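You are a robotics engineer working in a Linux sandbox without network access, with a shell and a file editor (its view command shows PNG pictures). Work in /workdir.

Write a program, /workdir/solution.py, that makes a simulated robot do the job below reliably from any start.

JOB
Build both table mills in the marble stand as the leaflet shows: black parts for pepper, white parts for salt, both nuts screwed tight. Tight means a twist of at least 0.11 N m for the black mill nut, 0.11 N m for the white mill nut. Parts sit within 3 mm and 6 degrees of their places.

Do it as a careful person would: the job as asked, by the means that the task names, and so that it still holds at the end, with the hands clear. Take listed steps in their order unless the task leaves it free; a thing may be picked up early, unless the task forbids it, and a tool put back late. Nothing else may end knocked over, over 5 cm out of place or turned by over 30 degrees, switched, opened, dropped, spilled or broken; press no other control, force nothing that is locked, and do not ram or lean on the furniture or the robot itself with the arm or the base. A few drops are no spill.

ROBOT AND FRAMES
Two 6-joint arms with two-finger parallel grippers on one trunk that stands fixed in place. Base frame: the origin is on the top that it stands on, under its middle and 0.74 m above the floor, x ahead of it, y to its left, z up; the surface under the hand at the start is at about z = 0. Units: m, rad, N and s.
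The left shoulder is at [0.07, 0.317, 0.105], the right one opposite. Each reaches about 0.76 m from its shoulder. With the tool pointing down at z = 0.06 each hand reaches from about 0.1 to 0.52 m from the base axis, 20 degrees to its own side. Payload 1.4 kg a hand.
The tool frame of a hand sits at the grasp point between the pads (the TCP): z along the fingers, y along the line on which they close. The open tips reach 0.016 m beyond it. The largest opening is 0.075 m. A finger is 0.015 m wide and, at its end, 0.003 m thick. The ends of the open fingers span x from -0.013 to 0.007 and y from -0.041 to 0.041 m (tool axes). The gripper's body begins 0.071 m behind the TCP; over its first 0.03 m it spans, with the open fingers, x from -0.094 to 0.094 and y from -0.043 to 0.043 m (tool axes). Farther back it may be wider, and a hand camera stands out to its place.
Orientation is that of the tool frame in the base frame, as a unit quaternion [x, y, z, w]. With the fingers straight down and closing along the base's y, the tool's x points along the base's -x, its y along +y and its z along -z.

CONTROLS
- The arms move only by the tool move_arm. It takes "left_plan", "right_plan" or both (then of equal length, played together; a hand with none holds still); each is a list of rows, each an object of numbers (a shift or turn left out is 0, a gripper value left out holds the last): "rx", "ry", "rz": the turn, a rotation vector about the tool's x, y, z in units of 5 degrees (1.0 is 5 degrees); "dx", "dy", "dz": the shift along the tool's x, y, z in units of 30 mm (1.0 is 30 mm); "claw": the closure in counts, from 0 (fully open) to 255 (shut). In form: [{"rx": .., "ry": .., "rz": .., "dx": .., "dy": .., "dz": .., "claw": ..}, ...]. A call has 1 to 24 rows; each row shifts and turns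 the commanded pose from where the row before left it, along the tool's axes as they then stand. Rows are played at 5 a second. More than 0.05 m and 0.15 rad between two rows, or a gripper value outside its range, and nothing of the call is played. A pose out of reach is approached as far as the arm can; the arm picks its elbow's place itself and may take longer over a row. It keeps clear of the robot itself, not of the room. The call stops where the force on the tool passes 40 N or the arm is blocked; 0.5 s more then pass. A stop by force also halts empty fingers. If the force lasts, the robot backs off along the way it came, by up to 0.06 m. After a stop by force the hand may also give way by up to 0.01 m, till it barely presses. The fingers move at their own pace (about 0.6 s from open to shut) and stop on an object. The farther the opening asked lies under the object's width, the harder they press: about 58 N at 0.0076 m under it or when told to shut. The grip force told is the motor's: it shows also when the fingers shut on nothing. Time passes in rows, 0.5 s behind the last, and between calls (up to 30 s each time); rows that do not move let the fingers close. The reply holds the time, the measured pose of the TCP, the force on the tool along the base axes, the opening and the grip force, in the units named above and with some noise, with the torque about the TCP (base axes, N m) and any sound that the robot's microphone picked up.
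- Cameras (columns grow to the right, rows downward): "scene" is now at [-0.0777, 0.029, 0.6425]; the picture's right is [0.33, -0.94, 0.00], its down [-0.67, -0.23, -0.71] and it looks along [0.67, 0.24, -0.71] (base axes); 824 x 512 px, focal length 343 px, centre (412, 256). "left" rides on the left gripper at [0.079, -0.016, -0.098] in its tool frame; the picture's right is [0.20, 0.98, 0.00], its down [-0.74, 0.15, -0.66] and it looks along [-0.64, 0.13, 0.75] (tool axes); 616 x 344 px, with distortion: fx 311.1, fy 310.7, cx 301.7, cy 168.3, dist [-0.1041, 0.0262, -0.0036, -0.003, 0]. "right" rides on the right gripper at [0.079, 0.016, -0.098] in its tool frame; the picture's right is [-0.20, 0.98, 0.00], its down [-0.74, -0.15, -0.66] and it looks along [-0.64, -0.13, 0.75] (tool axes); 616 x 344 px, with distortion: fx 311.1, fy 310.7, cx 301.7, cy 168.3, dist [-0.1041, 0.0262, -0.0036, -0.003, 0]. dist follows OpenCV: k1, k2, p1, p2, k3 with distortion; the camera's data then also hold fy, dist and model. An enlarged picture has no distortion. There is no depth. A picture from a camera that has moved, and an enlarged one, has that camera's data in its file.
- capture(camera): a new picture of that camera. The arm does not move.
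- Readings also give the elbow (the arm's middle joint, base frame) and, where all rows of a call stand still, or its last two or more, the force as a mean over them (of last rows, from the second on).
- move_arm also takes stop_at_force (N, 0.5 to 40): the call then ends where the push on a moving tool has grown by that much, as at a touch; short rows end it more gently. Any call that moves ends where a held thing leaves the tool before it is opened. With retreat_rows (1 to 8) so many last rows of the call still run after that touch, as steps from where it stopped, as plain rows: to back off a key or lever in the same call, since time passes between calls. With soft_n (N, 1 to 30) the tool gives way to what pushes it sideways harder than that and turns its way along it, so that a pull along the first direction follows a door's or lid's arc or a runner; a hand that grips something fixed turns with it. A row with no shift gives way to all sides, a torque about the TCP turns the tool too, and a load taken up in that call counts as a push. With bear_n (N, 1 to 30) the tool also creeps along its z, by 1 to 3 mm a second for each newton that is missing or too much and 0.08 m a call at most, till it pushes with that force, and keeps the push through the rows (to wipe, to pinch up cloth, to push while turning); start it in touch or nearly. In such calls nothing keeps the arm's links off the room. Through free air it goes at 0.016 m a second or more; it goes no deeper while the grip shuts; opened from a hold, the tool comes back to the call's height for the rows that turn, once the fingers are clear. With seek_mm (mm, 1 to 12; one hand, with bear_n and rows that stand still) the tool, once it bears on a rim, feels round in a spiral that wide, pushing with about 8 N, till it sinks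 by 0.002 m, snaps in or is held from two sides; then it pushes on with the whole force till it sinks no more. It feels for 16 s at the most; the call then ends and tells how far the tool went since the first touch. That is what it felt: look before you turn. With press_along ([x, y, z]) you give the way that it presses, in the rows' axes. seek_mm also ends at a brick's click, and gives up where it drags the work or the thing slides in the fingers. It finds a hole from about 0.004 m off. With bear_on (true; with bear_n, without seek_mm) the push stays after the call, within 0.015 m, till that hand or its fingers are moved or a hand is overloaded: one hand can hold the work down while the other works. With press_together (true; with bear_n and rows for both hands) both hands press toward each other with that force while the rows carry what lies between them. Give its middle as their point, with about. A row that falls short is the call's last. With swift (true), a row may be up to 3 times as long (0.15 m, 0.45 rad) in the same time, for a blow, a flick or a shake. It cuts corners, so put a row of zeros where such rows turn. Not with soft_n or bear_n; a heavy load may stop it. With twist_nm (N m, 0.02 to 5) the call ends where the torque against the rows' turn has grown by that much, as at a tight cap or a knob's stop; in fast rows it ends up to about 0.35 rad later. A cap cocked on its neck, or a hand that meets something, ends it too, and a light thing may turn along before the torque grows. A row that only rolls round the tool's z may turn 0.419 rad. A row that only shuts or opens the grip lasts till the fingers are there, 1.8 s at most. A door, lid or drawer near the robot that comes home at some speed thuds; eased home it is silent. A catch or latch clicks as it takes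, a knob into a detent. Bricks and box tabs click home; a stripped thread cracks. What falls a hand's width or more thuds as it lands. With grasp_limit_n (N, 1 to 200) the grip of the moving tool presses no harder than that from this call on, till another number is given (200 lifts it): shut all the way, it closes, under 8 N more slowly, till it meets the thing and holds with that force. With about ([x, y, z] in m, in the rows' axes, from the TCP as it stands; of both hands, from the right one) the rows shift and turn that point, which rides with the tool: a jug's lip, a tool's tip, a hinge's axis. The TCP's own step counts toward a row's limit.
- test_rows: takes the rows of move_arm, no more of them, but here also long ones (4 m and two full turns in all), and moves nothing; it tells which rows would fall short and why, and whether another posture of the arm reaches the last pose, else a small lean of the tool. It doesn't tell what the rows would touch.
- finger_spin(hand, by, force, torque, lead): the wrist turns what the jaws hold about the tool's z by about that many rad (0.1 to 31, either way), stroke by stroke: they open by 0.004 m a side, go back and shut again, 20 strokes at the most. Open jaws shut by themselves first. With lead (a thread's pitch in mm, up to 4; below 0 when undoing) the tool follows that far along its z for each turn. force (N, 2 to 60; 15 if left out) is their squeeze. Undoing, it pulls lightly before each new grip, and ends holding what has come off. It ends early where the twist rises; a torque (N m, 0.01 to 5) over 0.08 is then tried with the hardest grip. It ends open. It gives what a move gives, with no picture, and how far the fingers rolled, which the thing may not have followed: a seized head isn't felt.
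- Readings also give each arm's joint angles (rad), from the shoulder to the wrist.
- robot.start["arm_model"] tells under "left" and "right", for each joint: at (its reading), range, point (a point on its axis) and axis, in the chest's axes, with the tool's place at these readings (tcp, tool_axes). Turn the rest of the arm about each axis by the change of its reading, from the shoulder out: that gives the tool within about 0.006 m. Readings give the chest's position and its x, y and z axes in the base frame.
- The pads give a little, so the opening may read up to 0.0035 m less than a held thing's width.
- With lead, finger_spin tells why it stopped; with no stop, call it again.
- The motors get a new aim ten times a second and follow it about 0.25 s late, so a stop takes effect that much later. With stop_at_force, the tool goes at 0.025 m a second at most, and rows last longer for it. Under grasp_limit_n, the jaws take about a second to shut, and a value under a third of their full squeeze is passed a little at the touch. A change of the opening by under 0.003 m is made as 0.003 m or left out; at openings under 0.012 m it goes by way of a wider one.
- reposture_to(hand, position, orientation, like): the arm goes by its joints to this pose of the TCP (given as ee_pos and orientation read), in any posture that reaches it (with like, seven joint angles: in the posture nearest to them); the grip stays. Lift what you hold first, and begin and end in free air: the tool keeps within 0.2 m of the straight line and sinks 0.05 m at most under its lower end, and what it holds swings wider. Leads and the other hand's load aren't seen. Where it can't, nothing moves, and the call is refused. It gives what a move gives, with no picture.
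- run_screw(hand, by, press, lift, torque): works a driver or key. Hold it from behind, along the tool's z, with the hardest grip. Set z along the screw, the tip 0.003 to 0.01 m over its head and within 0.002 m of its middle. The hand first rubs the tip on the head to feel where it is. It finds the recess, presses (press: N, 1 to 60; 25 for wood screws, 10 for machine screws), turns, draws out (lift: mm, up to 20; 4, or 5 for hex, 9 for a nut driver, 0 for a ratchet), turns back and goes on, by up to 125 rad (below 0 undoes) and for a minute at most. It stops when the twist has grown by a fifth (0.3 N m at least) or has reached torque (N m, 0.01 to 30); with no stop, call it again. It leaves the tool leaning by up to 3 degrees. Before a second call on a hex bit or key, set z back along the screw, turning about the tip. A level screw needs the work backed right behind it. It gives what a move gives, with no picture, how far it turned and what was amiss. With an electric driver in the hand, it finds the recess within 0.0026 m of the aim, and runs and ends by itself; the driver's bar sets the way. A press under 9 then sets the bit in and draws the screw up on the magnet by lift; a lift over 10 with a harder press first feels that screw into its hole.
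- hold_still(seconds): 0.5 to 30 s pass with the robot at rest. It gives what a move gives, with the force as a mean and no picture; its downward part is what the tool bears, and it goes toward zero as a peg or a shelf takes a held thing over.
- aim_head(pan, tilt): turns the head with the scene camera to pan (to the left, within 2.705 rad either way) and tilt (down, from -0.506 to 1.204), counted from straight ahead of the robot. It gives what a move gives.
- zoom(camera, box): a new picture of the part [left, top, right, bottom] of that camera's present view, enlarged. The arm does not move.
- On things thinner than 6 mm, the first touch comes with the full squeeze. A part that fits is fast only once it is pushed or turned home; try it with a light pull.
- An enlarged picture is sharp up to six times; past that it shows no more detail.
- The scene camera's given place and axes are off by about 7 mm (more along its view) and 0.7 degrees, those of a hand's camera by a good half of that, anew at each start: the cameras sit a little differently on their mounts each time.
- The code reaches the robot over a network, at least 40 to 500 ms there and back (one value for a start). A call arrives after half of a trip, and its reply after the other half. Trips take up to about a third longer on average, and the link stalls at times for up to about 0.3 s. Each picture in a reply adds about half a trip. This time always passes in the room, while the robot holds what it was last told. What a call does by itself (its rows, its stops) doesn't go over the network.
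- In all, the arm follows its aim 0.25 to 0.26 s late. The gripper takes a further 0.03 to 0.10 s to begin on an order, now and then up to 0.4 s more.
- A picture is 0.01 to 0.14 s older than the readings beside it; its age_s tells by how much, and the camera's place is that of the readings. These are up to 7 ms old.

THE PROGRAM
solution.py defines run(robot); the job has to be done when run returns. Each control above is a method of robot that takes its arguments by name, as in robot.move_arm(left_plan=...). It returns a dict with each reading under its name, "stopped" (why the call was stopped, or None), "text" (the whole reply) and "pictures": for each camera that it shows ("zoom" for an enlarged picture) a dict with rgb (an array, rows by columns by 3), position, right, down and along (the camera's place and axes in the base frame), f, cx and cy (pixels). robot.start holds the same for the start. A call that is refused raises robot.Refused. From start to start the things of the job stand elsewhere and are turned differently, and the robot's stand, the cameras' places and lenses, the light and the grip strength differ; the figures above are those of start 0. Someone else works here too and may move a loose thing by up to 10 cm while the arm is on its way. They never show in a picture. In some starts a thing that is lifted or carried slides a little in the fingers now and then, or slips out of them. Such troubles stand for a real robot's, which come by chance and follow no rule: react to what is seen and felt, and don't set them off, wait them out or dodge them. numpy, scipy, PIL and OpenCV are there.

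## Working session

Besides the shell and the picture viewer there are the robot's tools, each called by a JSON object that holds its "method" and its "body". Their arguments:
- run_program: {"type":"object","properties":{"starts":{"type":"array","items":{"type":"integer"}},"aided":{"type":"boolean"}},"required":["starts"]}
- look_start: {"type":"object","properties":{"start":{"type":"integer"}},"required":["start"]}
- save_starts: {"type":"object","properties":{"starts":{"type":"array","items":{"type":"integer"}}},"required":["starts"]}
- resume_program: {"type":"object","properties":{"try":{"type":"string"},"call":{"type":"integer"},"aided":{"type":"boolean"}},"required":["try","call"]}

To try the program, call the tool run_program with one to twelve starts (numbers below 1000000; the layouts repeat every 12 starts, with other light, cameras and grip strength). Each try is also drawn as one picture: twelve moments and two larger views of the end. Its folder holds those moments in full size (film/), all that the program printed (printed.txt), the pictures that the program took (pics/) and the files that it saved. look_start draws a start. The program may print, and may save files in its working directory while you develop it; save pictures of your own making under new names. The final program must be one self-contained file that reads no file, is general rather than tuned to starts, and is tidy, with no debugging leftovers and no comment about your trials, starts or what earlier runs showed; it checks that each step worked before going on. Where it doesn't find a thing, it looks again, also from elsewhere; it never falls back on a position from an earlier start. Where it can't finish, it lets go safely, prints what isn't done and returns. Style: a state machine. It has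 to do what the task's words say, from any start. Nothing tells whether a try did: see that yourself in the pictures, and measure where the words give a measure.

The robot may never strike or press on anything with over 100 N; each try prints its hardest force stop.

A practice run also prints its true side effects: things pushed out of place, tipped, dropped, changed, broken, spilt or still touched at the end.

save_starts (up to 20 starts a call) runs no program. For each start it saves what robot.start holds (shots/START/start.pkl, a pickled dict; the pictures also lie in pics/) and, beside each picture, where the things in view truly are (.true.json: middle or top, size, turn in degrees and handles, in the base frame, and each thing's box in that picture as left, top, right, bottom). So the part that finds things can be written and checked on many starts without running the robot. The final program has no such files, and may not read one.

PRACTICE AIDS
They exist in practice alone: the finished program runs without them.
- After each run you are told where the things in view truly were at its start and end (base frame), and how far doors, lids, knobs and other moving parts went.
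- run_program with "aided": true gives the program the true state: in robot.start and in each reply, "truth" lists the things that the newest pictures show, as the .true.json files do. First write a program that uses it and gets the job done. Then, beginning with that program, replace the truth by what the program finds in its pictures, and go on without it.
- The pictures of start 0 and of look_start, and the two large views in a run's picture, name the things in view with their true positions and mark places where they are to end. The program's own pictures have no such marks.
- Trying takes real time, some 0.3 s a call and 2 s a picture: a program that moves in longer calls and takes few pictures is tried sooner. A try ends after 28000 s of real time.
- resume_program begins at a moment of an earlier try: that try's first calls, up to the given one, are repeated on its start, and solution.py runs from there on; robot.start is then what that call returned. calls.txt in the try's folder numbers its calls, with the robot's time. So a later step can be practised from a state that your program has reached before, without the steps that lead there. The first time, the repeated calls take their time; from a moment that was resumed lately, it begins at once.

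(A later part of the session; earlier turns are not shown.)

```bash
cd /workdir/dev; cat p3_arm.py p4_world.py
```

```text
# ---------------------------------------------------------------------------------- the robot

TIPS = vec(-0.002, 0.0, 0.016)      # the point between the fingertips, in the tool's frame
WIDEST = 0.075


def pointing(yaw, lean, side=0.0):
    """Tool axes that point down, lean by `lean` toward the bearing `yaw` and by `side` to its left; takes arrays too."""
    yaw, lean, side = np.broadcast_arrays(yaw, lean, side)
    turns = Rotation.from_euler("yxz", np.c_[-lean.ravel(), side.ravel(), yaw.ravel()]).as_matrix()
    return (turns * vec(-1, 1, -1)).reshape(yaw.shape + (3, 3))


def tips_at(point, R):
    return Pose(point - R @ TIPS, R)


class Chain:
    """An arm's kinematics, for arrays of postures: azimuth, shoulder, elbow, pitch, yaw and roll."""

    UPPER, FORE, FORE_BEND, WRIST = 0.264, 0.2522, 0.2402, 0.074
    TOOL = vec(0.044, 0.0, 0.1663)
    LOW = vec(-2.5, -1.536, 0.25, -1.536, -1.536, -2.06)
    HIGH = vec(2.5, 2.06, 3.054, 1.536, 1.536, 2.06)

    def __init__(self, side):
        self.side, self.base = side, vec(0.06, 0.3 * side, 0.0)

    def links(self, q):
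        """The tool's place and axes, the joints' places and the direction of the yaw joint."""
        q = np.moveaxis(np.asarray(q), -1, 0)[..., None]
        ahead = np.cos(q[0]) * vec(1, 0, 0) + np.sin(q[0]) * vec(0, 1, 0)

        def tilted(angle):
            return ahead * np.sin(angle) + UP * np.cos(angle)

        shoulder = self.base + 0.02 * ahead + 0.105 * UP
        elbow = shoulder + self.UPPER * tilted(q[1])
        knuckle = elbow + self.FORE * tilted(q[1] + q[2] - self.FORE_BEND)
        link, pin = tilted(q[1] + q[2] + q[3]), tilted(q[1] + q[2] + q[3] - np.pi / 2)
        wrist = knuckle + self.WRIST * link
        z = link * np.cos(q[4]) + np.cross(UP, ahead) * np.sin(q[4])
        x = -pin * np.cos(q[5]) - np.cross(z, pin) * np.sin(q[5])
        R = np.stack([x, np.cross(z, x), z], axis=-1)
        return wrist + R @ self.TOOL, R, (shoulder, elbow, knuckle, wrist), pin

    def solve(self, p, R):
        """The postures for these tool poses, and how far (rad) each lies inside the arm's limits."""
        wrist = p - R @ self.TOOL - self.base
        azimuth, out = bearing(wrist), norm(wrist[..., :2])
        ahead = unit(wrist * vec(1, 1, 0))
        x, z = R[..., 0], R[..., 2]
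        tilt = np.arctan2(np.sum(z * ahead, axis=-1), z[..., 2]) % (2 * np.pi)
        yaw = np.arcsin(np.clip(np.sum(z * np.cross(UP, ahead), axis=-1), -1, 1))
        pin = UP * np.sin(tilt)[..., None] - ahead * np.cos(tilt)[..., None]
        roll = np.arctan2(-np.sum(x * np.cross(z, pin), axis=-1), -np.sum(x * pin, axis=-1))
        u, v = out - 0.02 - self.WRIST * np.sin(tilt), wrist[..., 2] - 0.105 - self.WRIST * np.cos(tilt)
        bend = np.arccos(np.clip((u * u + v * v - self.UPPER ** 2 - self.FORE ** 2) / (2 * self.UPPER * self.FORE), -1, 1))
        shoulder = np.arctan2(u, v) - np.arctan2(self.FORE * np.sin(bend), self.UPPER + self.FORE * np.cos(bend))
        elbow = bend + self.FORE_BEND
        q = np.stack([azimuth, shoulder, elbow, tilt - shoulder - elbow, yaw, roll], axis=-1)
        return q, np.minimum(np.minimum(q - self.LOW, self.HIGH - q).min(axis=-1), 4 * (out - 0.05))

    def hand_balls(self, opening):
        """Balls (x, y, z, radius) in the tool's frame that fill the hand; the first 16 are the fingers' ends."""
        finger = [(0, 2, 12, 5), (2, 4, 1, 7), (-12, 3, 0, 8), (0, 7, -15, 10), (-18, 6, -15, 10), (-33, 4, -17, 8),
                  (-4, 13, -35, 15), (-28, 11, -35, 14), (-52, 8, -38, 12), (-4, 15, -55, 17), (-30, 14, -55, 17),
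                  (-56, 10, -55, 16), (-81, 6, -57, 14)]
        balls = [(x, side * (opening / MM / 2 + y), z, r) for x, y, z, r in finger for side in (-1, 1)]
        balls += [(x, y, -72, 18) for x in (-80, -55, -30, -4) for y in (-30, 0, 30)]
        balls += [(-44, 0, z, 31) for z in (-100, -130, -160)]
        balls += [(28, 0, -90, 15), (55, -8 * self.side, -95, 15), (86, -18 * self.side, -106, 22)]
        return np.array(balls) * MM

    def balls(self, q, carried):
        """Centres and radii of balls that fill the arm: those `carried` in the tool's frame, then the links'."""
        p, R, (shoulder, elbow, knuckle, wrist), pin = self.links(q)
        links = [(wrist + 0.04 * pin, 0.037), (wrist + 0.072 * pin, 0.037), (knuckle, 0.048), (elbow, 0.055)]
        links += [(elbow + (knuckle - elbow) * t, 0.048) for t in (0.25, 0.5, 0.75)]
        links += [(shoulder + (elbow - shoulder) * t, 0.042) for t in (0.75, 0.5, 0.25)] + [(shoulder, 0.055)]
        centres = np.concatenate([p[..., None, :] + carried[:, :3] @ np.swapaxes(R, -1, -2),
                                  np.stack([centre for centre, _ in links], axis=-2)], axis=-2)
        return centres, np.r_[carried[:, 3], [radius for _, radius in links]]


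class Link:
    """The calls to the robot, and its latest readings."""

    def __init__(self, robot):
        self.robot, self.readings = robot, dict(robot.start)

    def call(self, control, **arguments):
        try:
            reply = getattr(self.robot, control)(**arguments)
        except self.robot.Refused as refusal:
            raise Trouble(f"{control} was refused: {refusal}") from None
        self.readings.update(reply)
        return reply


class Camera:
    """Takes enlarged pictures of chosen spots. `error` is where, by its given place, it sees the base frame."""

    def __init__(self, link, name):
        self.link, self.name, self.error = link, name, ORIGIN
        self.whole = View(link.call("capture", camera=name)["pictures"][name])

    def nominal(self, points):
        """Where these points would have to be for the first picture to show them as the next one will."""
        return self.error.point(points)

    def mounting_error(self):
        return np.zeros(3)

    def enlarge(self, pixel, times):
        half = self.whole.size / (2 * np.clip(times, 1.0, 6.0))
        middle = np.clip(pixel, half, self.whole.size - half)
        box = [float(v) for v in (*(middle - half), *(middle + half))]
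        view = View(self.link.call("zoom", camera=self.name, box=box)["pictures"]["zoom"])
        view.eye, view.axes = self.error.local(view.eye + self.mounting_error()), view.axes @ self.error.R
        return view

    def look(self, points, border):
        """A picture that holds these points and `border` (m) around them."""
        points = self.nominal(np.atleast_2d(points))
        pixels = self.whole.project(points)
        pad = border * self.whole.f / max(self.whole.depth(points).min(), 0.03)
        low, high = pixels.min(axis=0) - pad, pixels.max(axis=0) + pad
        return self.enlarge((low + high) / 2, (self.whole.size / (high - low)).min())


class HeadCamera(Camera):
    """Looks down on the whole table; the plates under the arms show how far off its given place is."""

    def __init__(self, link):
        link.call("aim_head", pan=0.15, tilt=1.0)
        super().__init__(link, "scene")
        view = self.look(PLATES.corners, 0.03)
        fit = Fit(view, PLATES, ORIGIN, 0.015, vec(0.03, 0.012, 0.025), pivot=view.eye[2]).run(6)
        if fit.score > 0.5:
            self.error = fit.pose


class HandCamera(Camera):
    """Its pictures are placed by the arm's readings and by `shift`, its measured offset on the mount."""

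    def __init__(self, arm):
        super().__init__(arm.link, arm.name)
        self.arm, self.first_pose, self.shift, self.trust = arm, arm.pose, np.zeros(3), 0.6
        self.place = arm.pose.local(self.whole.eye)
        self.sight = unit(self.whole.axes[2] - 0.2 * self.whole.axes[1]) @ arm.pose.R

    def nominal(self, points):
        return self.first_pose.point(self.arm.pose.local(super().nominal(points)) - self.shift)

    def mounting_error(self):
        return self.arm.pose.R @ self.shift

    def frames(self, local):
        """Whether points, given in the tool's frame, show in the picture beyond the fingers."""
        pixels = self.whole.project(self.first_pose.point(local))
        return self.whole.holds(pixels, 30) & (pixels[..., 1] < 0.6 * self.whole.size[1])

    def take_bearings(self, landmarks, screens):
        """Measures the error by known (shape, pose) pairs, for as long as the arm stands; tells whether that worked."""
        view = self.enlarge(self.whole.size / 2, 1.0)
        middle = Pose(view.on_plane(view.size * (0.5, 0.35)))
        group = Group([(shape, middle.inverse() * pose) for shape, pose in landmarks])
        sight = middle.p - view.eye
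        fits = [Fit(view, group, middle.turned(unit(sight) * roll, middle.p), lopsided(sight, 0.006, 0.045 * norm(sight)), 0.04, screens, pivot=0.0).run()
                for roll in (0.0, -0.04, 0.04)]
        fit = self.fit = max(fits, key=lambda fit: fit.score)
        self.error = fit.pose * middle.inverse() if fit.score > 0.5 else ORIGIN
        return self.error is not ORIGIN

    def true_up(self):
        """Measures the camera's offset by where it sees its own fingertips; the clearest measurement holds."""
        pose = self.arm.pose
        fit = Fit(self.look(pose.point(vec(0, 0, -0.005)), 0.045), fingertips(self.arm.opening), pose, 0.005, 0.005).run(2)
        if fit.score > self.trust:
            self.trust, self.shift = fit.score, self.shift - pose.local(fit.pose.p)


class Arm:
    """Moves one arm through poses that are given as the readings give them."""

    STEP, TURN = 0.035, 0.13

    def __init__(self, link, name, side):
        self.link, self.name, self.chain = link, name, Chain(side)
        self.camera = HandCamera(self)
        self.load = None        # the Thing in the fingers
        self.grip = self.first_grip = None      # its pose in the tool's frame: now, and as it was taken

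    def reading(self, what):
        return np.array(self.link.readings[f"{self.name}_{what}"], float)

    @property
    def pose(self):
        return Pose(self.reading("ee_pos"), Rotation.from_quat(self.reading("orientation")).as_matrix())

    @property
    def opening(self):
        return float(self.reading("gripper_width"))

    @property
    def posture(self):
        return self.chain.solve(self.pose.p, self.pose.R)[0]

    def body(self, shrink=1.0):
        """The arm as it stands, as a (shape, pose) pair."""
        centres, radii = self.chain.balls(self.posture, self.chain.hand_balls(self.opening))
        return Balls(centres, radii * shrink), ORIGIN

    def fingers(self):
        """The fingers as they stand, as (shape, pose) pairs."""
        pose = self.pose
        return [(block, pose * Pose((0, side * self.opening / 2, 0))) for side in (-1, 1) for block in FINGERS[side]]

    def screens(self, camera):
        """The arm as far as it may hide things from this camera."""
        if camera is not self.camera:
            return [self.body(0.85)]
        centres, radii = self.chain.balls(self.posture, np.zeros((0, 4)))
        return self.fingers() + [(PALM, self.pose), (Balls(centres, 0.85 * radii), ORIGIN)]

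    @staticmethod
    def rows(poses):
        rows = []
        for a, b in zip(poses, poses[1:]):
            step = np.r_[a.local(b.p) / 0.03, rotvec_of(a.R.T @ b.R) / np.radians(5)]
            rows.append(dict(zip(("dx", "dy", "dz", "rx", "ry", "rz"), map(float, step))))
        return rows

    @staticmethod
    def claw_row(opening):
        return {"claw": float(np.clip(255 * (1 - opening / WIDEST), 0, 255))}

    def play(self, rows, **options):
        """Plays rows. Tells whether a stop that was asked for ended them; any other stop is a Trouble."""
        options = {name: value for name, value in options.items() if value is not None}
        for first in range(0, len(rows), 24):
            stopped = self.link.call("move_arm", **{f"{self.name}_plan": rows[first:first + 24]}, **options)["stopped"]
            if stopped and "asked" not in stopped:
                raise Trouble(f"the {self.name} arm {stopped.split(';')[0]}")
            if stopped:
                return True
        return False

    def reaches(self, poses):
        """Whether the robot, which keeps clear of its body by rules of its own, would take the tool through these poses."""
        first = self.chain.solve(poses[0].p, poses[0].R)[0]
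        lead = [Pose(*self.chain.links(q)[:2]) for q in np.linspace(self.posture, first, 6, endpoint=False)]
        short = re.search(r"short: row ([\d, ]+)", self.link.call("test_rows", **{f"{self.name}_plan": self.rows(lead + poses)})["text"])
        return not short or max(map(int, re.findall(r"\d+", short.group(1)))) < len(lead)

    def line(self, start, goal, step, turn):
        swing = rotvec_of(goal.R @ start.R.T)
        count = int(max(norm(goal.p - start.p) / step, norm(swing) / turn)) + 1
        return [Pose(start.p + (goal.p - start.p) * t, rot(swing * t) @ start.R) for t in np.linspace(0, 1, count + 1)]

    def slide(self, goal, step=0.015, **options):
        """Moves in a straight line; tells whether a touch stopped it."""
        return self.play(self.rows(self.line(self.pose, goal, step, 0.1)), **options)

    def settle(self, goal, tolerance=1.0 * MM):
        """Moves in a straight line, and again for what the soft joints left over."""
        for _ in range(3):
            self.slide(goal)
            if norm(self.pose.p - goal.p) < tolerance:
                break
        if norm(self.pose.p - goal.p) > 0.008:
            raise Trouble(f"the {self.name} arm fell short of its goal")

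    def sweep(self, postures):
        """Moves evenly from posture to posture, slowly at the ends."""
        poses = [Pose(*self.chain.links(postures[0])[:2])]
        for a, b in zip(postures, postures[1:]):
            p, R = self.chain.links(np.linspace(a, b, 200))[:2]
            turns = Rotation.from_matrix(R[1:] @ np.swapaxes(R[:-1], 1, 2)).magnitude()
            effort = np.r_[0, np.cumsum(np.maximum(norm(np.diff(p, axis=0)) / self.STEP, turns / self.TURN))]
            marks = np.linspace(0, effort[-1], int(effort[-1]) + 2)
            marks = np.sort(np.r_[marks[1:], 0.3 * marks[1], marks[-1] - 0.3 * marks[1]])
            for t in np.interp(marks, effort, np.linspace(0, 1, 200)):
                poses.append(Pose(*self.chain.links(a + (b - a) * t)[:2]))
        self.play(self.rows(poses))

    def open(self, opening):
        if abs(opening - self.opening) > 0.003:
            self.play([self.claw_row(opening)])

    @staticmethod
    def centred(grip, shape):
        """A part's pose in the tool's frame, drawn to the middle between the fingers."""
        held = grip.on_axis(np.clip(grip.local(TIPS)[2], 0, shape.height))
        return grip.turned(turn_onto(grip.axis, grip.axis * vec(1, 0, 1)), held).shifted(vec(0, -held[1], 0))

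    def take(self, thing, pose, force):
        """Shuts the fingers on a part that was seen at this pose."""
        grip = self.centred(self.pose.inverse() * pose, thing.shape)
        self.play([self.claw_row(0.0)], grasp_limit_n=force)
        self.load, self.grip, self.first_grip = thing, grip, grip
        if not self.holding():
            self.let_go()
            raise Trouble(f"the {self.name} hand got no hold of the {thing}")

    def review_grip(self, screens=()):
        """Fits the held part, which may have slid or turned between the fingers but cannot have moved through them."""
        shape, across, screens = self.load.shape, self.pose.R[:, 1], self.fingers() + list(screens)

        def fitted(view, grip, slide, turn):
            guess = self.pose * self.centred(grip, shape)
            return Fit(view, shape, guess, lopsided(across, 0.0008, slide), lopsided(across, turn, 0.015), screens).run()

        corners = (self.pose * self.grip).point(shape.corners)
        fit = fitted(self.camera.look(corners, 0.008), self.grip, 0.0012, 0.025)
        others = [fitted(fit.view, self.first_grip, 0.004, 0.12)] if fit.score < 0.7 else []
        if max(one.score for one in [fit] + others) < 0.5:
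            view = self.camera.look(corners, 0.008 + shape.height / 2)
            others += [fitted(view, self.first_grip.turned(vec(0, turn, 0), TIPS), 0.005, 0.12) for turn in (-0.75, -0.5, -0.25, 0.25, 0.5, 0.75)]
        moved = [one for one in others if one.score > 0.55 and one.evidence > fit.evidence + 0.1]
        fit = max(moved, key=lambda one: one.evidence, default=fit)
        if fit.score < 0.42:
            return None
        self.grip = self.pose.inverse() * fit.pose
        return fit

    def holding(self):
        return self.load is not None and -0.0085 < self.opening - 2 * self.load.shape.radius < 0.003

    def check_load(self):
        if self.load and not self.holding():
            raise Trouble(f"the {self.name} hand has lost its hold of the {self.load}")

    def let_go(self):
        self.open(self.load.opening)
        self.load = None

# ---------------------------------------------------------------------------------- the world

COLOURS = ("black", "white")
STEPS = ("jar", "spring", "ring", "cone", "crown", "nut")       # the leaflet's order
STEEL = ("spring", "crown")                                     # these fit either mill


class Thing:
    """A part of a mill; its pose has its origin in the middle of the part's underside."""

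    def __init__(self, kind, colour, pose, score=1.0):
        self.kind, self.colour, self.pose, self.score = kind, "steel" if kind in STEEL else colour, pose, score
        self.shape, self.tries = SHAPES[kind], 0
        self.rough = False      # whether it was only seen from afar by a hand's camera that had no bearings
        self.shunned = []       # the tool's axes in the grasps that were tried on it
        self.opening = min(2 * self.shape.radius + 0.02, WIDEST)

    def __str__(self):
        return f"{self.colour} {self.kind}"

    @property
    def middle(self):
        return self.pose.on_axis(self.shape.height / 2)

    @property
    def upright(self):
        return self.pose.axis[2] > 0.7

    @property
    def lying(self):
        return abs(self.pose.axis[2]) <= 0.7

    @property
    def rest_height(self):
        """How high its middle is over what it rests on."""
        return self.shape.radius if self.lying else self.shape.height / 2

    def hidden(self, screens, eye):
        points = self.pose.point(self.shape.corners[::4])
        return np.any([shape.hides(pose, points, eye) for shape, pose in screens if pose is not self.pose], axis=0).mean() > 0.3

    def among(self, things):
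        return any(self.kind == other.kind and norm(self.middle - other.middle) < 0.02 + self.shape.radius for other in things)


class Mill:
    """One mill as far as it is built."""

    def __init__(self, colour):
        self.colour, self.well = colour, None
        self.checked, self.tight = True, False  # whether its last part was seen to sit right; whether its nut is tight
        self.parts, self.shapes = [], []        # with each part, the shape of all up to it

    def __str__(self):
        return "pepper mill" if self.colour == "black" else "salt mill"

    @property
    def shape(self):
        return self.shapes[-1]

    def add(self, kind):
        self.shapes.append(self.shape.topped(SHAPES[kind], SEATS[kind]) if self.parts else SHAPES[kind])
        self.parts.append(kind)
        self.checked = False

    def remove(self):
        del self.parts[-1], self.shapes[-1]
        self.checked = True

    def needs(self):
        """The (kind, colour) of the parts that are still to come, in their order."""
        return [(kind, "steel" if kind in STEEL else self.colour) for kind in STEPS[len(self.parts):]]


class World:
    """What is known of the table, as (shape, pose) pairs and Things."""

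    BODY = [(Block.slab(72, 200, 12), Pose((0.06, y, 0))) for y in (-0.3, 0.3)] + [
        (drum(42, 140), Pose((0.065, y, 0))) for y in (-0.3, 0.3)] + [(drum(54, 30), Pose((0.01, 0, 0)))]
    MAST = (drum(38, 700), ORIGIN)

    def __init__(self):
        self.room, self.clutter, self.loose = [], [], []
        self.stand = self.board = None
        self.mills = [Mill(colour) for colour in COLOURS]

    def furniture(self, without=()):
        solids = self.BODY + self.room + [(STAND, self.stand)] * bool(self.stand and STAND not in without)
        return solids + [(mill.shape, Pose(mill.well)) for mill in self.mills if mill.parts and mill not in without]

    def pegs(self):
        return [(PEG, self.board * Pose(peg)) for peg in PEGS] if self.board else []

    def solids(self, without=()):
        solids = self.furniture(without) + self.clutter + self.pegs() + [self.MAST]
        solids += [(BOARD, self.board)] * bool(self.board and BOARD not in without)
        return solids + [(thing.shape, thing.pose) for thing in self.loose if thing not in without]

    def landmarks(self):
        """The solids whose edges are known."""
        solids = self.furniture() + [(PLATES, ORIGIN)] + [(BOARD, self.board)] * bool(self.board)
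        solids = [(shape, pose) for shape, pose in solids if (shape.lines if isinstance(shape, Block) else shape.rims)]
        return solids[::-1] + [(thing.shape, thing.pose) for thing in self.loose if not thing.rough]

    def replace(self, old, new):
        """Notes a part that a hand has seen or put down, as resting squarely on what is under it."""
        axis = unit(new.pose.axis * (vec(1, 1, 0) if new.lying else UP))
        axis = axis * (-1 if new.shape.reversible and axis[2] < 0 else 1)
        middle = at_height(new.middle, self.floor(new.middle) + new.rest_height)
        new.pose = Pose.along(middle - axis * new.shape.height / 2, axis)
        new.tries, new.shunned = (old.tries, old.shunned) if old else (0, [])
        self.loose = [thing for thing in self.loose if thing is not old] + [new]

    def floor(self, point):
        """The height of what a part would stand on here."""
        slabs = [(shape, pose) for shape, pose in ((STAND, self.stand), (BOARD, self.board)) if pose]
        return max((shape.height for shape, pose in slabs if shape.gap(pose, at_height(point, 0.004)) < 0), default=0.0)

    @staticmethod
    def within_reach(points):
        return (np.hypot(points[..., 0] - 0.06, np.abs(points[..., 1]) - 0.3) < 0.68) & (points[..., 0] > -0.03) & (norm(points[..., :2]) > 0.085)

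    def wanted(self):
        """The (kind, colour) of each part that is not built in yet."""
        return [part for mill in self.mills for part in mill.needs()]


def less(wanted, things):
    """What remains of a list of (kind, colour) when these things are taken from it."""
    rest = list(wanted)
    for thing in things:
        if (thing.kind, thing.colour) in rest:
            rest.remove((thing.kind, thing.colour))
    return rest


def clearance(solids, centres, radii, most=0.04):
    """The least gap between any of the balls and any solid, up to `most`; balls lie along the last axis."""
    points = centres.reshape(-1, 3)
    radii = np.broadcast_to(radii, centres.shape[:-1]).ravel()
    gaps = np.full(len(points), most)
    for shape, pose in solids:
        corners = pose.point(shape.corners)
        low, high = corners.min(axis=0) - most, corners.max(axis=0) + most
        near = np.arange(len(points))
        for k in (2, 1, 0):
            near = near[(points[near, k] + radii[near] > low[k]) & (points[near, k] - radii[near] < high[k])]
        if len(near):
            gaps[near] = np.minimum(gaps[near], shape.gap(pose, points[near]) - radii[near])
    return gaps.reshape(centres.shape[:-1]).min(axis=-1)
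```

```bash
cd /workdir/dev; cat p5_survey.py p6_plan.py
```

```text
# ---------------------------------------------------------------------------------- the survey

class TopView(View):
    """A camera's whole view, laid flat on the table in cells of 1 mm, and what in it is not wood."""

    FAR, LEFT, ROWS, COLUMNS = 0.85, 0.85, 950, 1560

    def __init__(self, camera, tiles):
        size = camera.whole.size
        views = [camera.enlarge((vec(i, j) + 0.5) * size / tiles, tiles) for i in range(tiles) for j in range(tiles)]
        eye = views[0].eye
        super().__init__(dict(rgb=np.zeros((self.ROWS, self.COLUMNS, 3)), position=eye, f=eye[2] / MM,
                              right=(0, -1, 0), down=(-1, 0, 0), along=-UP,
                              cx=(self.LEFT - eye[1]) / MM, cy=(self.FAR - eye[0]) / MM))
        self.x, self.y = self.FAR - (np.arange(self.ROWS) + 0.5) * MM, self.LEFT - (np.arange(self.COLUMNS) + 0.5) * MM
        self.seen = np.zeros((self.ROWS, self.COLUMNS), bool)
        cells = np.stack(np.broadcast_arrays(self.x[:, None], self.y, 0.0), axis=-1).astype(np.float32)
        for view in views:
            pixels = view.project(cells).astype(np.float32)
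            inside = view.holds(pixels, -1.5)
            self.rgb[inside] = cv2.remap(view.rgb, pixels, None, cv2.INTER_LINEAR, borderMode=cv2.BORDER_REPLICATE)[inside]
            self.seen |= inside
        self.tell_from_wood()

    def tell_from_wood(self):
        smooth = cv2.GaussianBlur(self.rgb, (0, 0), 0.9) + 1.0
        few = smooth[::4, ::4][self.seen[::4, ::4] & (self.x[::4, None] < 0.6) & (np.abs(self.y[::4]) < 0.6)]
        warmth = few[:, 0] / few[:, 2]
        warm = few[(warmth > np.percentile(warmth, 55)) & (norm(few) > np.median(norm(few)))]
        self.wood = unit(np.median(unit(warm), axis=0)).astype(np.float32)
        light = smooth @ self.wood
        tint = norm(smooth - light[..., None] * self.wood) / np.maximum(light, 0.3 * np.median(norm(warm)))
        woody = ((tint < 0.04) & self.seen & (light > 0.3 * np.median(norm(warm))))[::4, ::4].astype(np.float32) + 1e-4
        around = cv2.GaussianBlur(light[::4, ::4] * woody, (0, 0), 6) / cv2.GaussianBlur(woody, (0, 0), 6)
        self.light = light / cv2.resize(around, light.shape[::-1])
        self.green = smooth[..., 1] / smooth[..., 0] / (self.wood[1] / self.wood[0])
        self.red = self.seen & (self.green < 0.6) & (self.light > 0.3)
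        self.foreign = self.seen * np.maximum(np.clip((tint - 0.035) / 0.07, 0, 1), np.clip((0.58 - self.light) / 0.2, 0, 1))

    def shade(self, points):
        return self.sample(self.rgb, self.project(points)).mean() + 1.0

    def shadow(self, solids, grow=0):
        """The cells that these solids cover."""
        mask = np.zeros(self.seen.shape, np.uint8)
        for shape, pose in solids:
            for corners in pose.point(shape.hulls) - self.eye + 0.005 * UP:
                low, high = corners[corners[:, 2] < 0][:, None], corners[corners[:, 2] >= 0]
                cut = low + (high - low) * low[..., 2:] / (low[..., 2:] - high[:, 2:])
                outline = self.project(np.vstack([low[:, 0], cut.reshape(-1, 3)]) + self.eye - 0.005 * UP)
                if len(outline):
                    cv2.fillConvexPoly(mask, cv2.convexHull(np.round(outline).astype(np.int32)), 1)
        return cv2.dilate(mask, disc(grow)) > 0

    def blobs(self, image, sigma):
        """How much each cell is the middle of a bright round spot of about this size."""
        shrink = max(1, int(sigma / 3))
        small = cv2.GaussianBlur(image.astype(np.float32), (0, 0), sigma)[::shrink, ::shrink]
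        xx, yy, xy = (cv2.Sobel(small, cv2.CV_32F, *order) / 4 for order in ((2, 0), (0, 2), (1, 1)))
        roundness = -(xx + yy) / 2 - np.hypot((xx - yy) / 2, xy)
        spread = np.float32([[1 / shrink, 0, 0], [0, 1 / shrink, 0]])
        return cv2.warpAffine(roundness, spread, image.shape[::-1], flags=cv2.INTER_LINEAR | cv2.WARP_INVERSE_MAP) * (sigma / shrink) ** 2

    def patches(self, mask, least):
        """The outlines, as points on the table, of the mask's patches of at least this many cells."""
        outlines = cv2.findContours(mask.astype(np.uint8), cv2.RETR_EXTERNAL, cv2.CHAIN_APPROX_NONE)[0]
        return [self.on_plane(outline[:, 0].astype(float)) for outline in outlines if cv2.contourArea(outline) >= least]


def disc(radius):
    return cv2.getStructuringElement(cv2.MORPH_ELLIPSE, (2 * radius + 1,) * 2)


def opened(mask, kernel):
    return cv2.morphologyEx(mask.astype(np.uint8), cv2.MORPH_OPEN, kernel) > 0


def prism(outline, height):
    return Block([(x / MM, y / MM, z) for x, y, *_ in outline for z in (0, height / MM)]), ORIGIN


def find_room(top):
    """The wall on the left, the wall ahead and the leaflets that lean before it."""
    x = np.arange(0.15, 0.6, 0.004)
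    ys, slopes = np.arange(0.38, 0.84, MM), np.linspace(-0.04, 0.04, 9)
    lines = np.stack(np.broadcast_arrays(x, ys[:, None, None] + slopes[:, None] * (x - 0.35), 0.0), axis=-1)
    light = np.log(cv2.GaussianBlur(top.rgb.sum(axis=2), (0, 0), 1.5) + 10)
    inner, outer = (top.project(lines + (0, side * 0.004, 0)) for side in (-1, 1))
    step = np.median((top.sample(light, inner) - top.sample(light, outer)) * top.sample(np.float32(top.seen), outer), axis=-1).max(axis=1)
    left = ys[np.argmax(step)] if step.max() > 0.1 else top.LEFT
    between = (top.y < left - 0.05) & (top.y > -0.4)
    walled = (top.foreign[:, between] > 0.4).mean(axis=1) > 0.9
    ahead = top.x[walled & (top.x > 0.4)].min(initial=top.FAR)
    room = [prism([(x, y) for x in (-0.4, 1.2) for y in (left, 1.4)], 1.0),
            prism([(x, y) for x in (ahead - 0.02, 1.4) for y in (-1.4, 1.4)], 1.0)]
    paper = (top.foreign > 0.4) & (top.x[:, None] < ahead) & (top.x[:, None] > 0.3) & (top.y < left)
    paper = opened(cv2.morphologyEx(paper.astype(np.uint8), cv2.MORPH_CLOSE, disc(2)), np.ones((140, 75), np.uint8))
    for outline in top.patches(paper, 0):
        if outline[:, 0].max() > ahead - 0.01:
            room.append(leaflet_on(outline))
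    return room


def leaflet_on(outline):
    """A leaning leaflet whose foot is the longest straight stretch on the near side of this outline."""
    near = outline[outline[:, 0] < outline[:, 0].max() - 0.1]
    feet = [(np.round((near[:, 0] - slope * near[:, 1]) / 0.004), slope) for slope in np.linspace(-0.15, 0.15, 31)]
    rank, slope = max(feet, key=lambda foot: np.unique(foot[0], return_counts=True)[1].max())
    values, counts = np.unique(rank, return_counts=True)
    foot = values[np.argmax(counts)] * 0.004
    ys = near[np.abs(near[:, 0] - slope * near[:, 1] - foot) < 0.012, 1]
    ends = (ys.min() - (0.3 if ys.min() < -0.5 else 0.0), ys.max())
    corners = [(foot + slope * y + back, y, z) for y in ends for back, z in ((0, 0), (0.15, 0.265), (0.2, 0.265), (0.2, 0))]
    return Block(np.array(corners) / MM), ORIGIN


def find_stand(top, world, arms):
    """Finds the marble stand, and which of its wells has the white label."""
    marble = opened((top.green > 1.2) & (top.light > 0.35) & top.seen & ~top.shadow(world.BODY + world.room + arms), disc(4))
    guesses = [world.stand] if world.stand else []
    for outline in top.patches(cv2.morphologyEx(marble.astype(np.uint8), cv2.MORPH_CLOSE, disc(8)), 5000):
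        middle, sides, angle = cv2.minAreaRect(np.float32(outline[:, :2]))
        middle = at_height(top.on_plane(top.project(at_height(middle, 0)), 0.8 * STAND.height), 0)
        guesses += [Pose(middle, rot(UP * np.radians(angle + 90 * (sides[0] < sides[1]) + turn))) for turn in (0, 180)]
    letters, bare = (np.stack(grid(np.linspace(-0.024, 0.024, 48), ys, [0.0]), axis=1)
                     for ys in (np.linspace(-0.005, 0.005, 10), np.linspace(0.010, 0.013, 3)))
    built = [mill for mill in world.mills if mill.parts]
    found = []
    for guess in guesses:
        mills = [(mill.shape, Pose(guess.point(world.stand.local(mill.well)))) for mill in built]
        fit = Fit(top, STAND, guess, vec(0.008, 0.008, 0.0003), vec(0.002, 0.002, 0.06), mills + arms).run()
        ink = [np.log(top.shade(fit.pose.point(label + letters)) / top.shade(fit.pose.point(label + bare))) for label in LABELS]
        if guess.R[:, 0] @ world.stand.R[:, 0] > 0 if built else min(ink) < -0.05 and max(ink) > 0.1:
            found.append((fit.score, fit.pose, ink))
    score, pose, ink = max(found, key=lambda entry: entry[0], default=(0.0, None, None))
    if score < 0.5:
        raise Trouble("the marble stand and its labels are not in sight")
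    wells = [world.stand.local(mill.well) for mill in world.mills] if built else [WELLS[i] for i in np.argsort(ink)]
    world.stand = Pose(at_height(pose.p, 0), rot(UP * bearing(pose.R[:, 0])))
    for mill, well in zip(world.mills, wells):
        mill.well = world.stand.point(well)


def find_board(top, camera, hidden):
    """The pose of the wooden parts board, known by its row of pegs; None if there is none."""
    spots = np.clip(top.blobs(np.clip(1 - top.light, 0, 0.5), 2.5), 0, 0.08) * ~hidden
    spots = cv2.dilate(spots, disc(2))[::2, ::2]
    rows = []
    for angle in np.arange(0, np.pi, 0.035):
        shifts = [top.project(level(angle) * peg[0] + UP * 0.014) - top.project(UP * 0.014) for peg in PEGS]
        total = sum(np.roll(spots, np.round(-shift[::-1] / 2).astype(int), axis=(0, 1)) for shift in shifts)
        rows.append((total.max(), angle, np.unravel_index(total.argmax(), total.shape)))
    for _, angle, (row, column) in sorted(rows, reverse=True)[:3]:
        guess = Pose(at_height(top.on_plane(vec(column, row) * 2, 0.014), 0), rot(UP * angle))
        view = camera.look(guess.point(BOARD.corners), 0.02)
        fit = Fit(view, BOARD, guess, vec(0.004, 0.004, 0.001), vec(0.003, 0.003, 0.04)).run()
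        if fit.score > 0.5:
            return fit.pose
    return None


def colour_of(fit):
    return "white" if fit.paleness() > 1.1 else "black"


def stances(kind, lying):
    """The axes that a part may have on the table, each with the height of the part's middle."""
    shape = SHAPES[kind]
    either_way = shape.reversible
    if lying:
        return [(level(angle), shape.radius) for angle in np.arange(0, np.pi * (2 - either_way), np.pi / 6)]
    return [(axis, shape.height / 2) for axis in ([UP] if either_way or kind == "jar" else [UP, -UP])]


class Spot:
    """A round patch in a top view that may be a part."""

    KINDS = {19: ("jar", "crown"), 9: ("ring", "cone", "nut"), 4: ("spring",)}      # by the patch's size in cells

    def __init__(self, top, cell, size, floor, promise):
        self.top, self.cell, self.size, self.floor, self.promise = top, cell, size, floor, promise
        self.index, self.view, self.best = (int(cell[1]), int(cell[0])), None, None

    def guesses(self, kind, lying):
        shape = SHAPES[kind]
        marks = {"jar": (0.092, 0.045), "crown": (0.05, 0.025)}.get(kind, (0.6 * shape.height,))
        for (axis, height), mark in itertools.product(stances(kind, lying), marks):
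            point = self.top.on_plane(self.cell, self.floor + height + axis[2] * (mark - shape.height / 2))
            yield Pose.along(point - axis * mark, axis)

    def try_out(self, camera, kinds, lying, screens, slack):
        """Fits these kinds of part here, and keeps the best."""
        reach = {4: 0.025, 9: 0.04, 19: 0.1}[self.size]
        for kind in set(kinds) & set(self.KINDS[self.size]):
            self.view = self.view or camera.look(self.top.on_plane(self.cell, self.floor + 0.5 * reach), reach)
            for guess in self.guesses(kind, lying):
                tilt = vec(0.05, 0.05, 0.2) if lying else slack
                spread = lopsided(guess.p - self.view.eye, 0.001 + 0.2 * slack, 0.002 + 0.0006 * self.size)
                fit = Fit(self.view, SHAPES[kind], guess, spread, tilt, screens)
                thing = self.judge(kind, fit.run(1 if lying else 2))
                if self.best is None or thing.score > self.best.score:
                    self.best = thing

    def judge(self, kind, fit):
        """Weighs a fit by its edges and by whether the part's body differs from the wood."""
        back = [fit.pose.on_axis(t * fit.shape.height) + UP * fit.shape.radius / 2 for t in np.linspace(0.1, 0.9, 9)]
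        mirrors = kind in STEEL and fit.pose.axis[2] < 0.7      # a steel face that is not turned up looks like the wood
        fill = self.top.sample(self.top.foreign, self.top.project(back if mirrors else fit.skin())).mean() / (0.25 if kind in STEEL else 0.55)
        thing = Thing(kind, colour_of(fit), fit.pose, fit.score * min(1.0, fill) * min(1.0, fit.share / 0.6))
        axis = unit(fit.pose.axis * (vec(1, 1, 0) if thing.lying else UP))
        middle = self.top.on_plane(self.top.project(thing.middle), self.floor + thing.rest_height)
        thing.pose = Pose.along(middle - axis * thing.shape.height / 2, axis)
        thing.score -= 0.0 if thing.upright else 0.05
        return thing


class Survey:
    """Finds the loose parts in a camera's top view. `slack` (rad) tells how truly that camera is placed."""

    SURE, LIKELY = 0.72, 0.57

    def __init__(self, camera, top, world, screens, slack, credible):
        self.camera, self.top, self.world, self.slack, self.credible = camera, top, world, slack, credible
        self.screens = world.furniture() + screens
        self.hidden = top.shadow(self.screens) | ~top.seen
        self.other_job = ((ndimage.distance_transform_edt(~opened(top.red, disc(4))) < 10)
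                          | (ndimage.distance_transform_edt(~opened(top.red, disc(25))) < 110)) & top.red.any()
        self.things, self.known = [], []

    def free(self):
        known = [(thing.shape, thing.pose) for thing in self.things] + self.world.pegs()
        return ~(self.hidden | self.top.shadow(known, 2))

    def covers(self, points):
        """Whether a small part at each of these points would have shown in full."""
        unseen = cv2.dilate(np.uint8(~self.free()), disc(18))
        return self.top.sample(np.float32(unseen), self.top.project(points)) < 0.5

    def spots(self, size):
        """The round patches of this size that have wood around them and that nothing explains yet."""
        top, free = self.top, self.free()
        odd = top.foreign * free
        crowd = np.float32(top.foreign > 0.3) * (0.5 + 0.5 * np.float32(free))
        roundness = top.blobs(odd, size)
        peaks = (roundness == cv2.dilate(roundness, np.ones((3 * size,) * 2))) & (roundness > (0.05 if size < 9 else 0.11))
        around, spots = np.array(circle(0, 0, 0, 1))[:, :2], []
        for row, column in zip(*np.nonzero(peaks & free & ~self.other_job)):
            cell = vec(column, row)
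            filled = np.mean([top.sample(odd, cell + around * size * reach) for reach in (0.4, 0.8, 1.2)])
            alone = 1 - np.mean(top.sample(crowd, cell + around * (2.3 * size + 6)))
            if filled > 0.5 and alone > (0.7 if size < 9 else 0.4) and self.world.within_reach(top.on_plane(cell)):
                spots.append(Spot(top, cell, size, self.world.floor(top.on_plane(cell, 0.015)), alone + filled))
        return sorted(spots, key=lambda spot: -spot.promise)[:16]

    def run(self, wanted):
        """Looks for the `wanted` parts: standing ones first, from large to small, then lying ones."""
        doubtful = []
        for size, kinds in Spot.KINDS.items():
            for spot in self.spots(size):
                if any(kind in kinds for kind, _ in less(wanted, self.things)) and self.free()[spot.index]:
                    spot.try_out(self.camera, kinds, False, self.screens, self.slack)
                    if spot.best.among(self.known) or not self.credible(spot.best):
                        continue
                    if spot.best.score > self.SURE:
                        self.things.append(spot.best)
                    else:
                        doubtful.append(spot)
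        lacking = [kind for kind, _ in less(wanted, self.things)]
        for spot in doubtful:
            if self.free()[spot.index]:
                spot.try_out(self.camera, lacking, True, self.screens, self.slack)
        for spot in sorted(doubtful, key=lambda spot: -spot.best.score - 0.3 * spot.promise):
            needed = (spot.best.kind, spot.best.colour) in less(wanted, self.things)
            near = norm(spot.best.middle - self.world.stand.p) < 0.7
            if needed and near and spot.best.score > self.LIKELY and self.free()[spot.index] and self.credible(spot.best):
                self.things.append(spot.best)
        return self.things

    def clutter(self, known):
        """Blocks that enclose whatever else is on the table; what is broad may also be tall."""
        rest = opened((self.top.foreign > 0.5) & self.free() & ~self.top.shadow(self.screens + [(thing.shape, thing.pose) for thing in known], 12), disc(5))
        broad = opened(rest, disc(36))
        return [prism(outline[::3], height) for mask, height in ((rest, 0.035), (broad, 0.21))
                for outline in self.top.patches(mask, 150) if self.world.within_reach(outline).any()]

# ---------------------------------------------------------------------------------- planning

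PARK = vec(0.0, -0.5, 1.1, 0.97, 0.0, 0.0)      # out of the head camera's sight of the table
TURNS = np.arange(-np.pi, np.pi, np.pi / 18)


def filling(shape):
    """Small balls (x, y, z, radius) just under a part's skin."""
    return np.array([(*point, 3) for r, low, high in shape.drums
                     for z in np.linspace(low + 3, high - 3, int((high - low) / 25) + 2)
                     for point in circle(0, 0, z, r - 3)[:40:5 if r > 7 else 40]]) * MM


class Planner:
    """Judges an arm's postures against solids, and finds ways among them."""

    MARGIN = 0.012

    def __init__(self, arm, solids, opening, chance):
        self.arm, self.chain, self.solids, self.chance = arm, arm.chain, solids, chance
        self.carried = self.chain.hand_balls(opening)
        self.carried[:, 3] += np.minimum(0.06 * norm(self.carried[:, :3] - TIPS), 0.01)
        if arm.load:
            load = filling(arm.load.shape)
            self.carried = np.vstack([self.carried, np.c_[arm.grip.point(load[:, :3]), load[:, 3]]])

    def room(self, q):
        """For each posture, the least gap to a solid or to the arm itself, and the lowest point's height."""
        centres, radii = self.chain.balls(q, self.carried)
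        hand, upper = slice(0, len(self.carried) + 2, 3), slice(-5, None)
        own = norm(centres[..., hand, None, :] - centres[..., None, upper, :]) - radii[hand, None] - radii[upper]
        gaps = np.minimum(clearance(self.solids, centres[..., :-2, :], radii[:-2]), own.min(axis=(-1, -2)))
        return gaps, (centres[..., 2] - radii).min(axis=-1)

    def judge(self, p, R, floor=0.0):
        """Takes rows of tool poses. Gives their postures and, by row, the least slack and room."""
        q, slack = self.chain.solve(p, np.broadcast_to(R, p.shape + (3,)))
        slack = slack.min(axis=1)
        room = np.full(len(p), -1.0)
        if (slack > 0.04).any():
            gaps, lowest = self.room(q[slack > 0.04])
            room[slack > 0.04] = np.where(lowest.min(axis=1) > floor - 0.004, gaps.min(axis=1), -1.0)
        return q, slack, room

    @staticmethod
    def discomfort(slack, room):
        return 3 * np.maximum(0.25 - slack, 0) + 80 * np.maximum(0.012 - room, 0) + 300 * np.maximum(0.002 - room, 0)

    def hiding(self, postures, points, eye):
        """For each posture, the share of these points that the arm hides from the eye."""
        centres, radii = self.chain.balls(postures, self.carried)
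        return np.array([Balls.cover(row, radii, points, eye).mean() for row in centres])

    def near(self, q):
        """Postures above and behind this one."""
        p, R = self.chain.links(q)[:2]
        shifts = np.array([way * length for way in (UP, -R[:, 2]) for length in (0.03, 0.07, 0.12)])
        moved, slack = self.chain.solve(p + shifts, np.broadcast_to(R, (len(shifts), 3, 3)))
        raised = [q + vec(0, -back, fold, 0, 0, 0) for back in (0.2, 0.45, 0.8) for fold in (0.0, 0.6 * back)]
        return list(moved[slack > 0]) + raised + [vec(q[0], -0.3, 1.3, 1.2, 0, 0)]

    def passable(self, a, b, ends, margin):
        """Whether the even move from a to b keeps the margin; near the `ends` of the way, less will do."""
        count = int(max(norm(self.chain.links(a)[0] - self.chain.links(b)[0]) / 0.01, np.abs(b - a).max() / 0.03)) + 2
        q = np.linspace(a, b, count)
        p, _, (*_, wrist), _ = self.chain.links(q)
        out = np.sum((wrist - self.chain.base)[:, :2] * np.c_[np.cos(q[:, 0]), np.sin(q[:, 0])], axis=1)
        needed = np.min([gap - 0.002 + 0.25 * norm(p - place) for place, gap in ends], axis=0)
        return out.min() > 0.04 and np.all(np.minimum(*self.room(q)) > np.minimum(needed, margin))

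    def route(self, goal):
        """The shortest free way from the arm's posture to this one, over a growing set of stops."""
        stops = [self.arm.posture, goal]
        ends = [(self.chain.links(q)[0], min(gaps[0] for gaps in self.room(q[None]))) for q in stops]
        stops += [np.clip(q, Chain.LOW + 0.05, Chain.HIGH - 0.05) for end in stops for q in self.near(end)]
        for margin in self.MARGIN * vec(1.5, 1.0, 0.7, 0.4):
            q = np.array(stops)
            q = q[(np.minimum(*self.room(q)) > margin / 2) | (np.arange(len(q)) < 2)]
            p = self.chain.links(q)[0]
            lengths, free = cdist(p, p) + 0.1 * cdist(q, q) + 0.03, set()
            while (before := shortest_path(lengths, indices=1, return_predecessors=True)[1])[0] >= 0:
                way = [0]
                while way[-1] != 1:
                    way.append(before[way[-1]])
                for i, j in zip(way, way[1:]):
                    if (i, j) not in free and not self.passable(q[i], q[j], ends, margin):
                        lengths[i, j] = lengths[j, i] = 0.0
                        break
                    free.add((i, j))
                else:
                    return q[way]
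            more = q[self.chance.integers(len(q), size=16)] + self.chance.normal(0, 0.25, (16, 6))
            stops += list(np.clip(more, Chain.LOW + 0.05, Chain.HIGH - 0.05))
        raise Trouble(f"there is no free way for the {self.arm.name} arm")

    def vantage(self, points, screens, leans, partner):
        """A posture from which the hand's camera sees these points well, across and clear of the sight of an eye at `partner`."""
        camera = self.arm.camera
        yaw, lean, distance = grid(TURNS + self.chance.uniform(0, 0.17), leans, (0.21, 0.25, 0.3, 0.36, 0.44))
        R = pointing(yaw, lean)
        sight = R @ camera.sight
        eyes = points.mean(axis=0) - distance[:, None] * sight
        q, slack, room = self.judge((eyes - R @ camera.place)[:, None], R[:, None], floor=0.03)
        good = (room > 0.02) & (slack > 0.1)
        if not good.any():
            return None
        q, across = q[good, 0], unit((points.mean(axis=0) - partner) * vec(1, 1, 0))
        hidden = [np.any([shape.hides(pose, eyes[good], point) for shape, pose in screens], axis=0) for point in points]
        cost = 4 * np.mean(hidden, axis=0) + 3 * self.hiding(q, points, partner) + 2 * (sight[good] @ across) ** 2
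        cost += 2.5 * distance[good] + 10 * (0.04 - room[good]) + np.maximum(0.3 - slack[good], 0)
        return q[np.argmin(cost)]


class Crew:
    """The arms and the head camera, with what they know of the table."""

    def __init__(self, robot):
        self.link = Link(robot)
        self.left, self.right = self.arms = Arm(self.link, "left", 1), Arm(self.link, "right", -1)
        self.world, self.head, self.chance = World(), None, np.random.default_rng(0)

    def planner(self, arm, opening=None, without=()):
        other = self.right if arm is self.left else self.left
        return Planner(arm, self.world.solids(without) + [other.body()], arm.opening if opening is None else opening, self.chance)

    def travel(self, arm, posture):
        arm.sweep(self.planner(arm).route(posture))
        goal = Pose(*arm.chain.links(posture)[:2])
        if norm(arm.pose.p - goal.p) > 0.03:
            raise Trouble(f"the {arm.name} arm did not get to where it was sent")
        arm.check_load()

    def park(self, arm):
        if np.abs(arm.posture - PARK).max() > 0.15:
            self.travel(arm, PARK)

    def wake(self):
        """Raises both hands straight off the table, parks them and trues all cameras."""
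        for arm in self.arms:
            tips, yaw = arm.pose.point(TIPS), arm.posture[0]
            arm.slide(tips_at(tips + 0.03 * UP, pointing(yaw, 0.15)))
            arm.slide(tips_at(at_height(tips, 0.22) - 0.02 * level(yaw), pointing(yaw, 0.55)))
            arm.camera.true_up()
            arm.sweep([arm.posture, PARK])
            arm.camera.true_up()
        self.head = HeadCamera(self.link)
```

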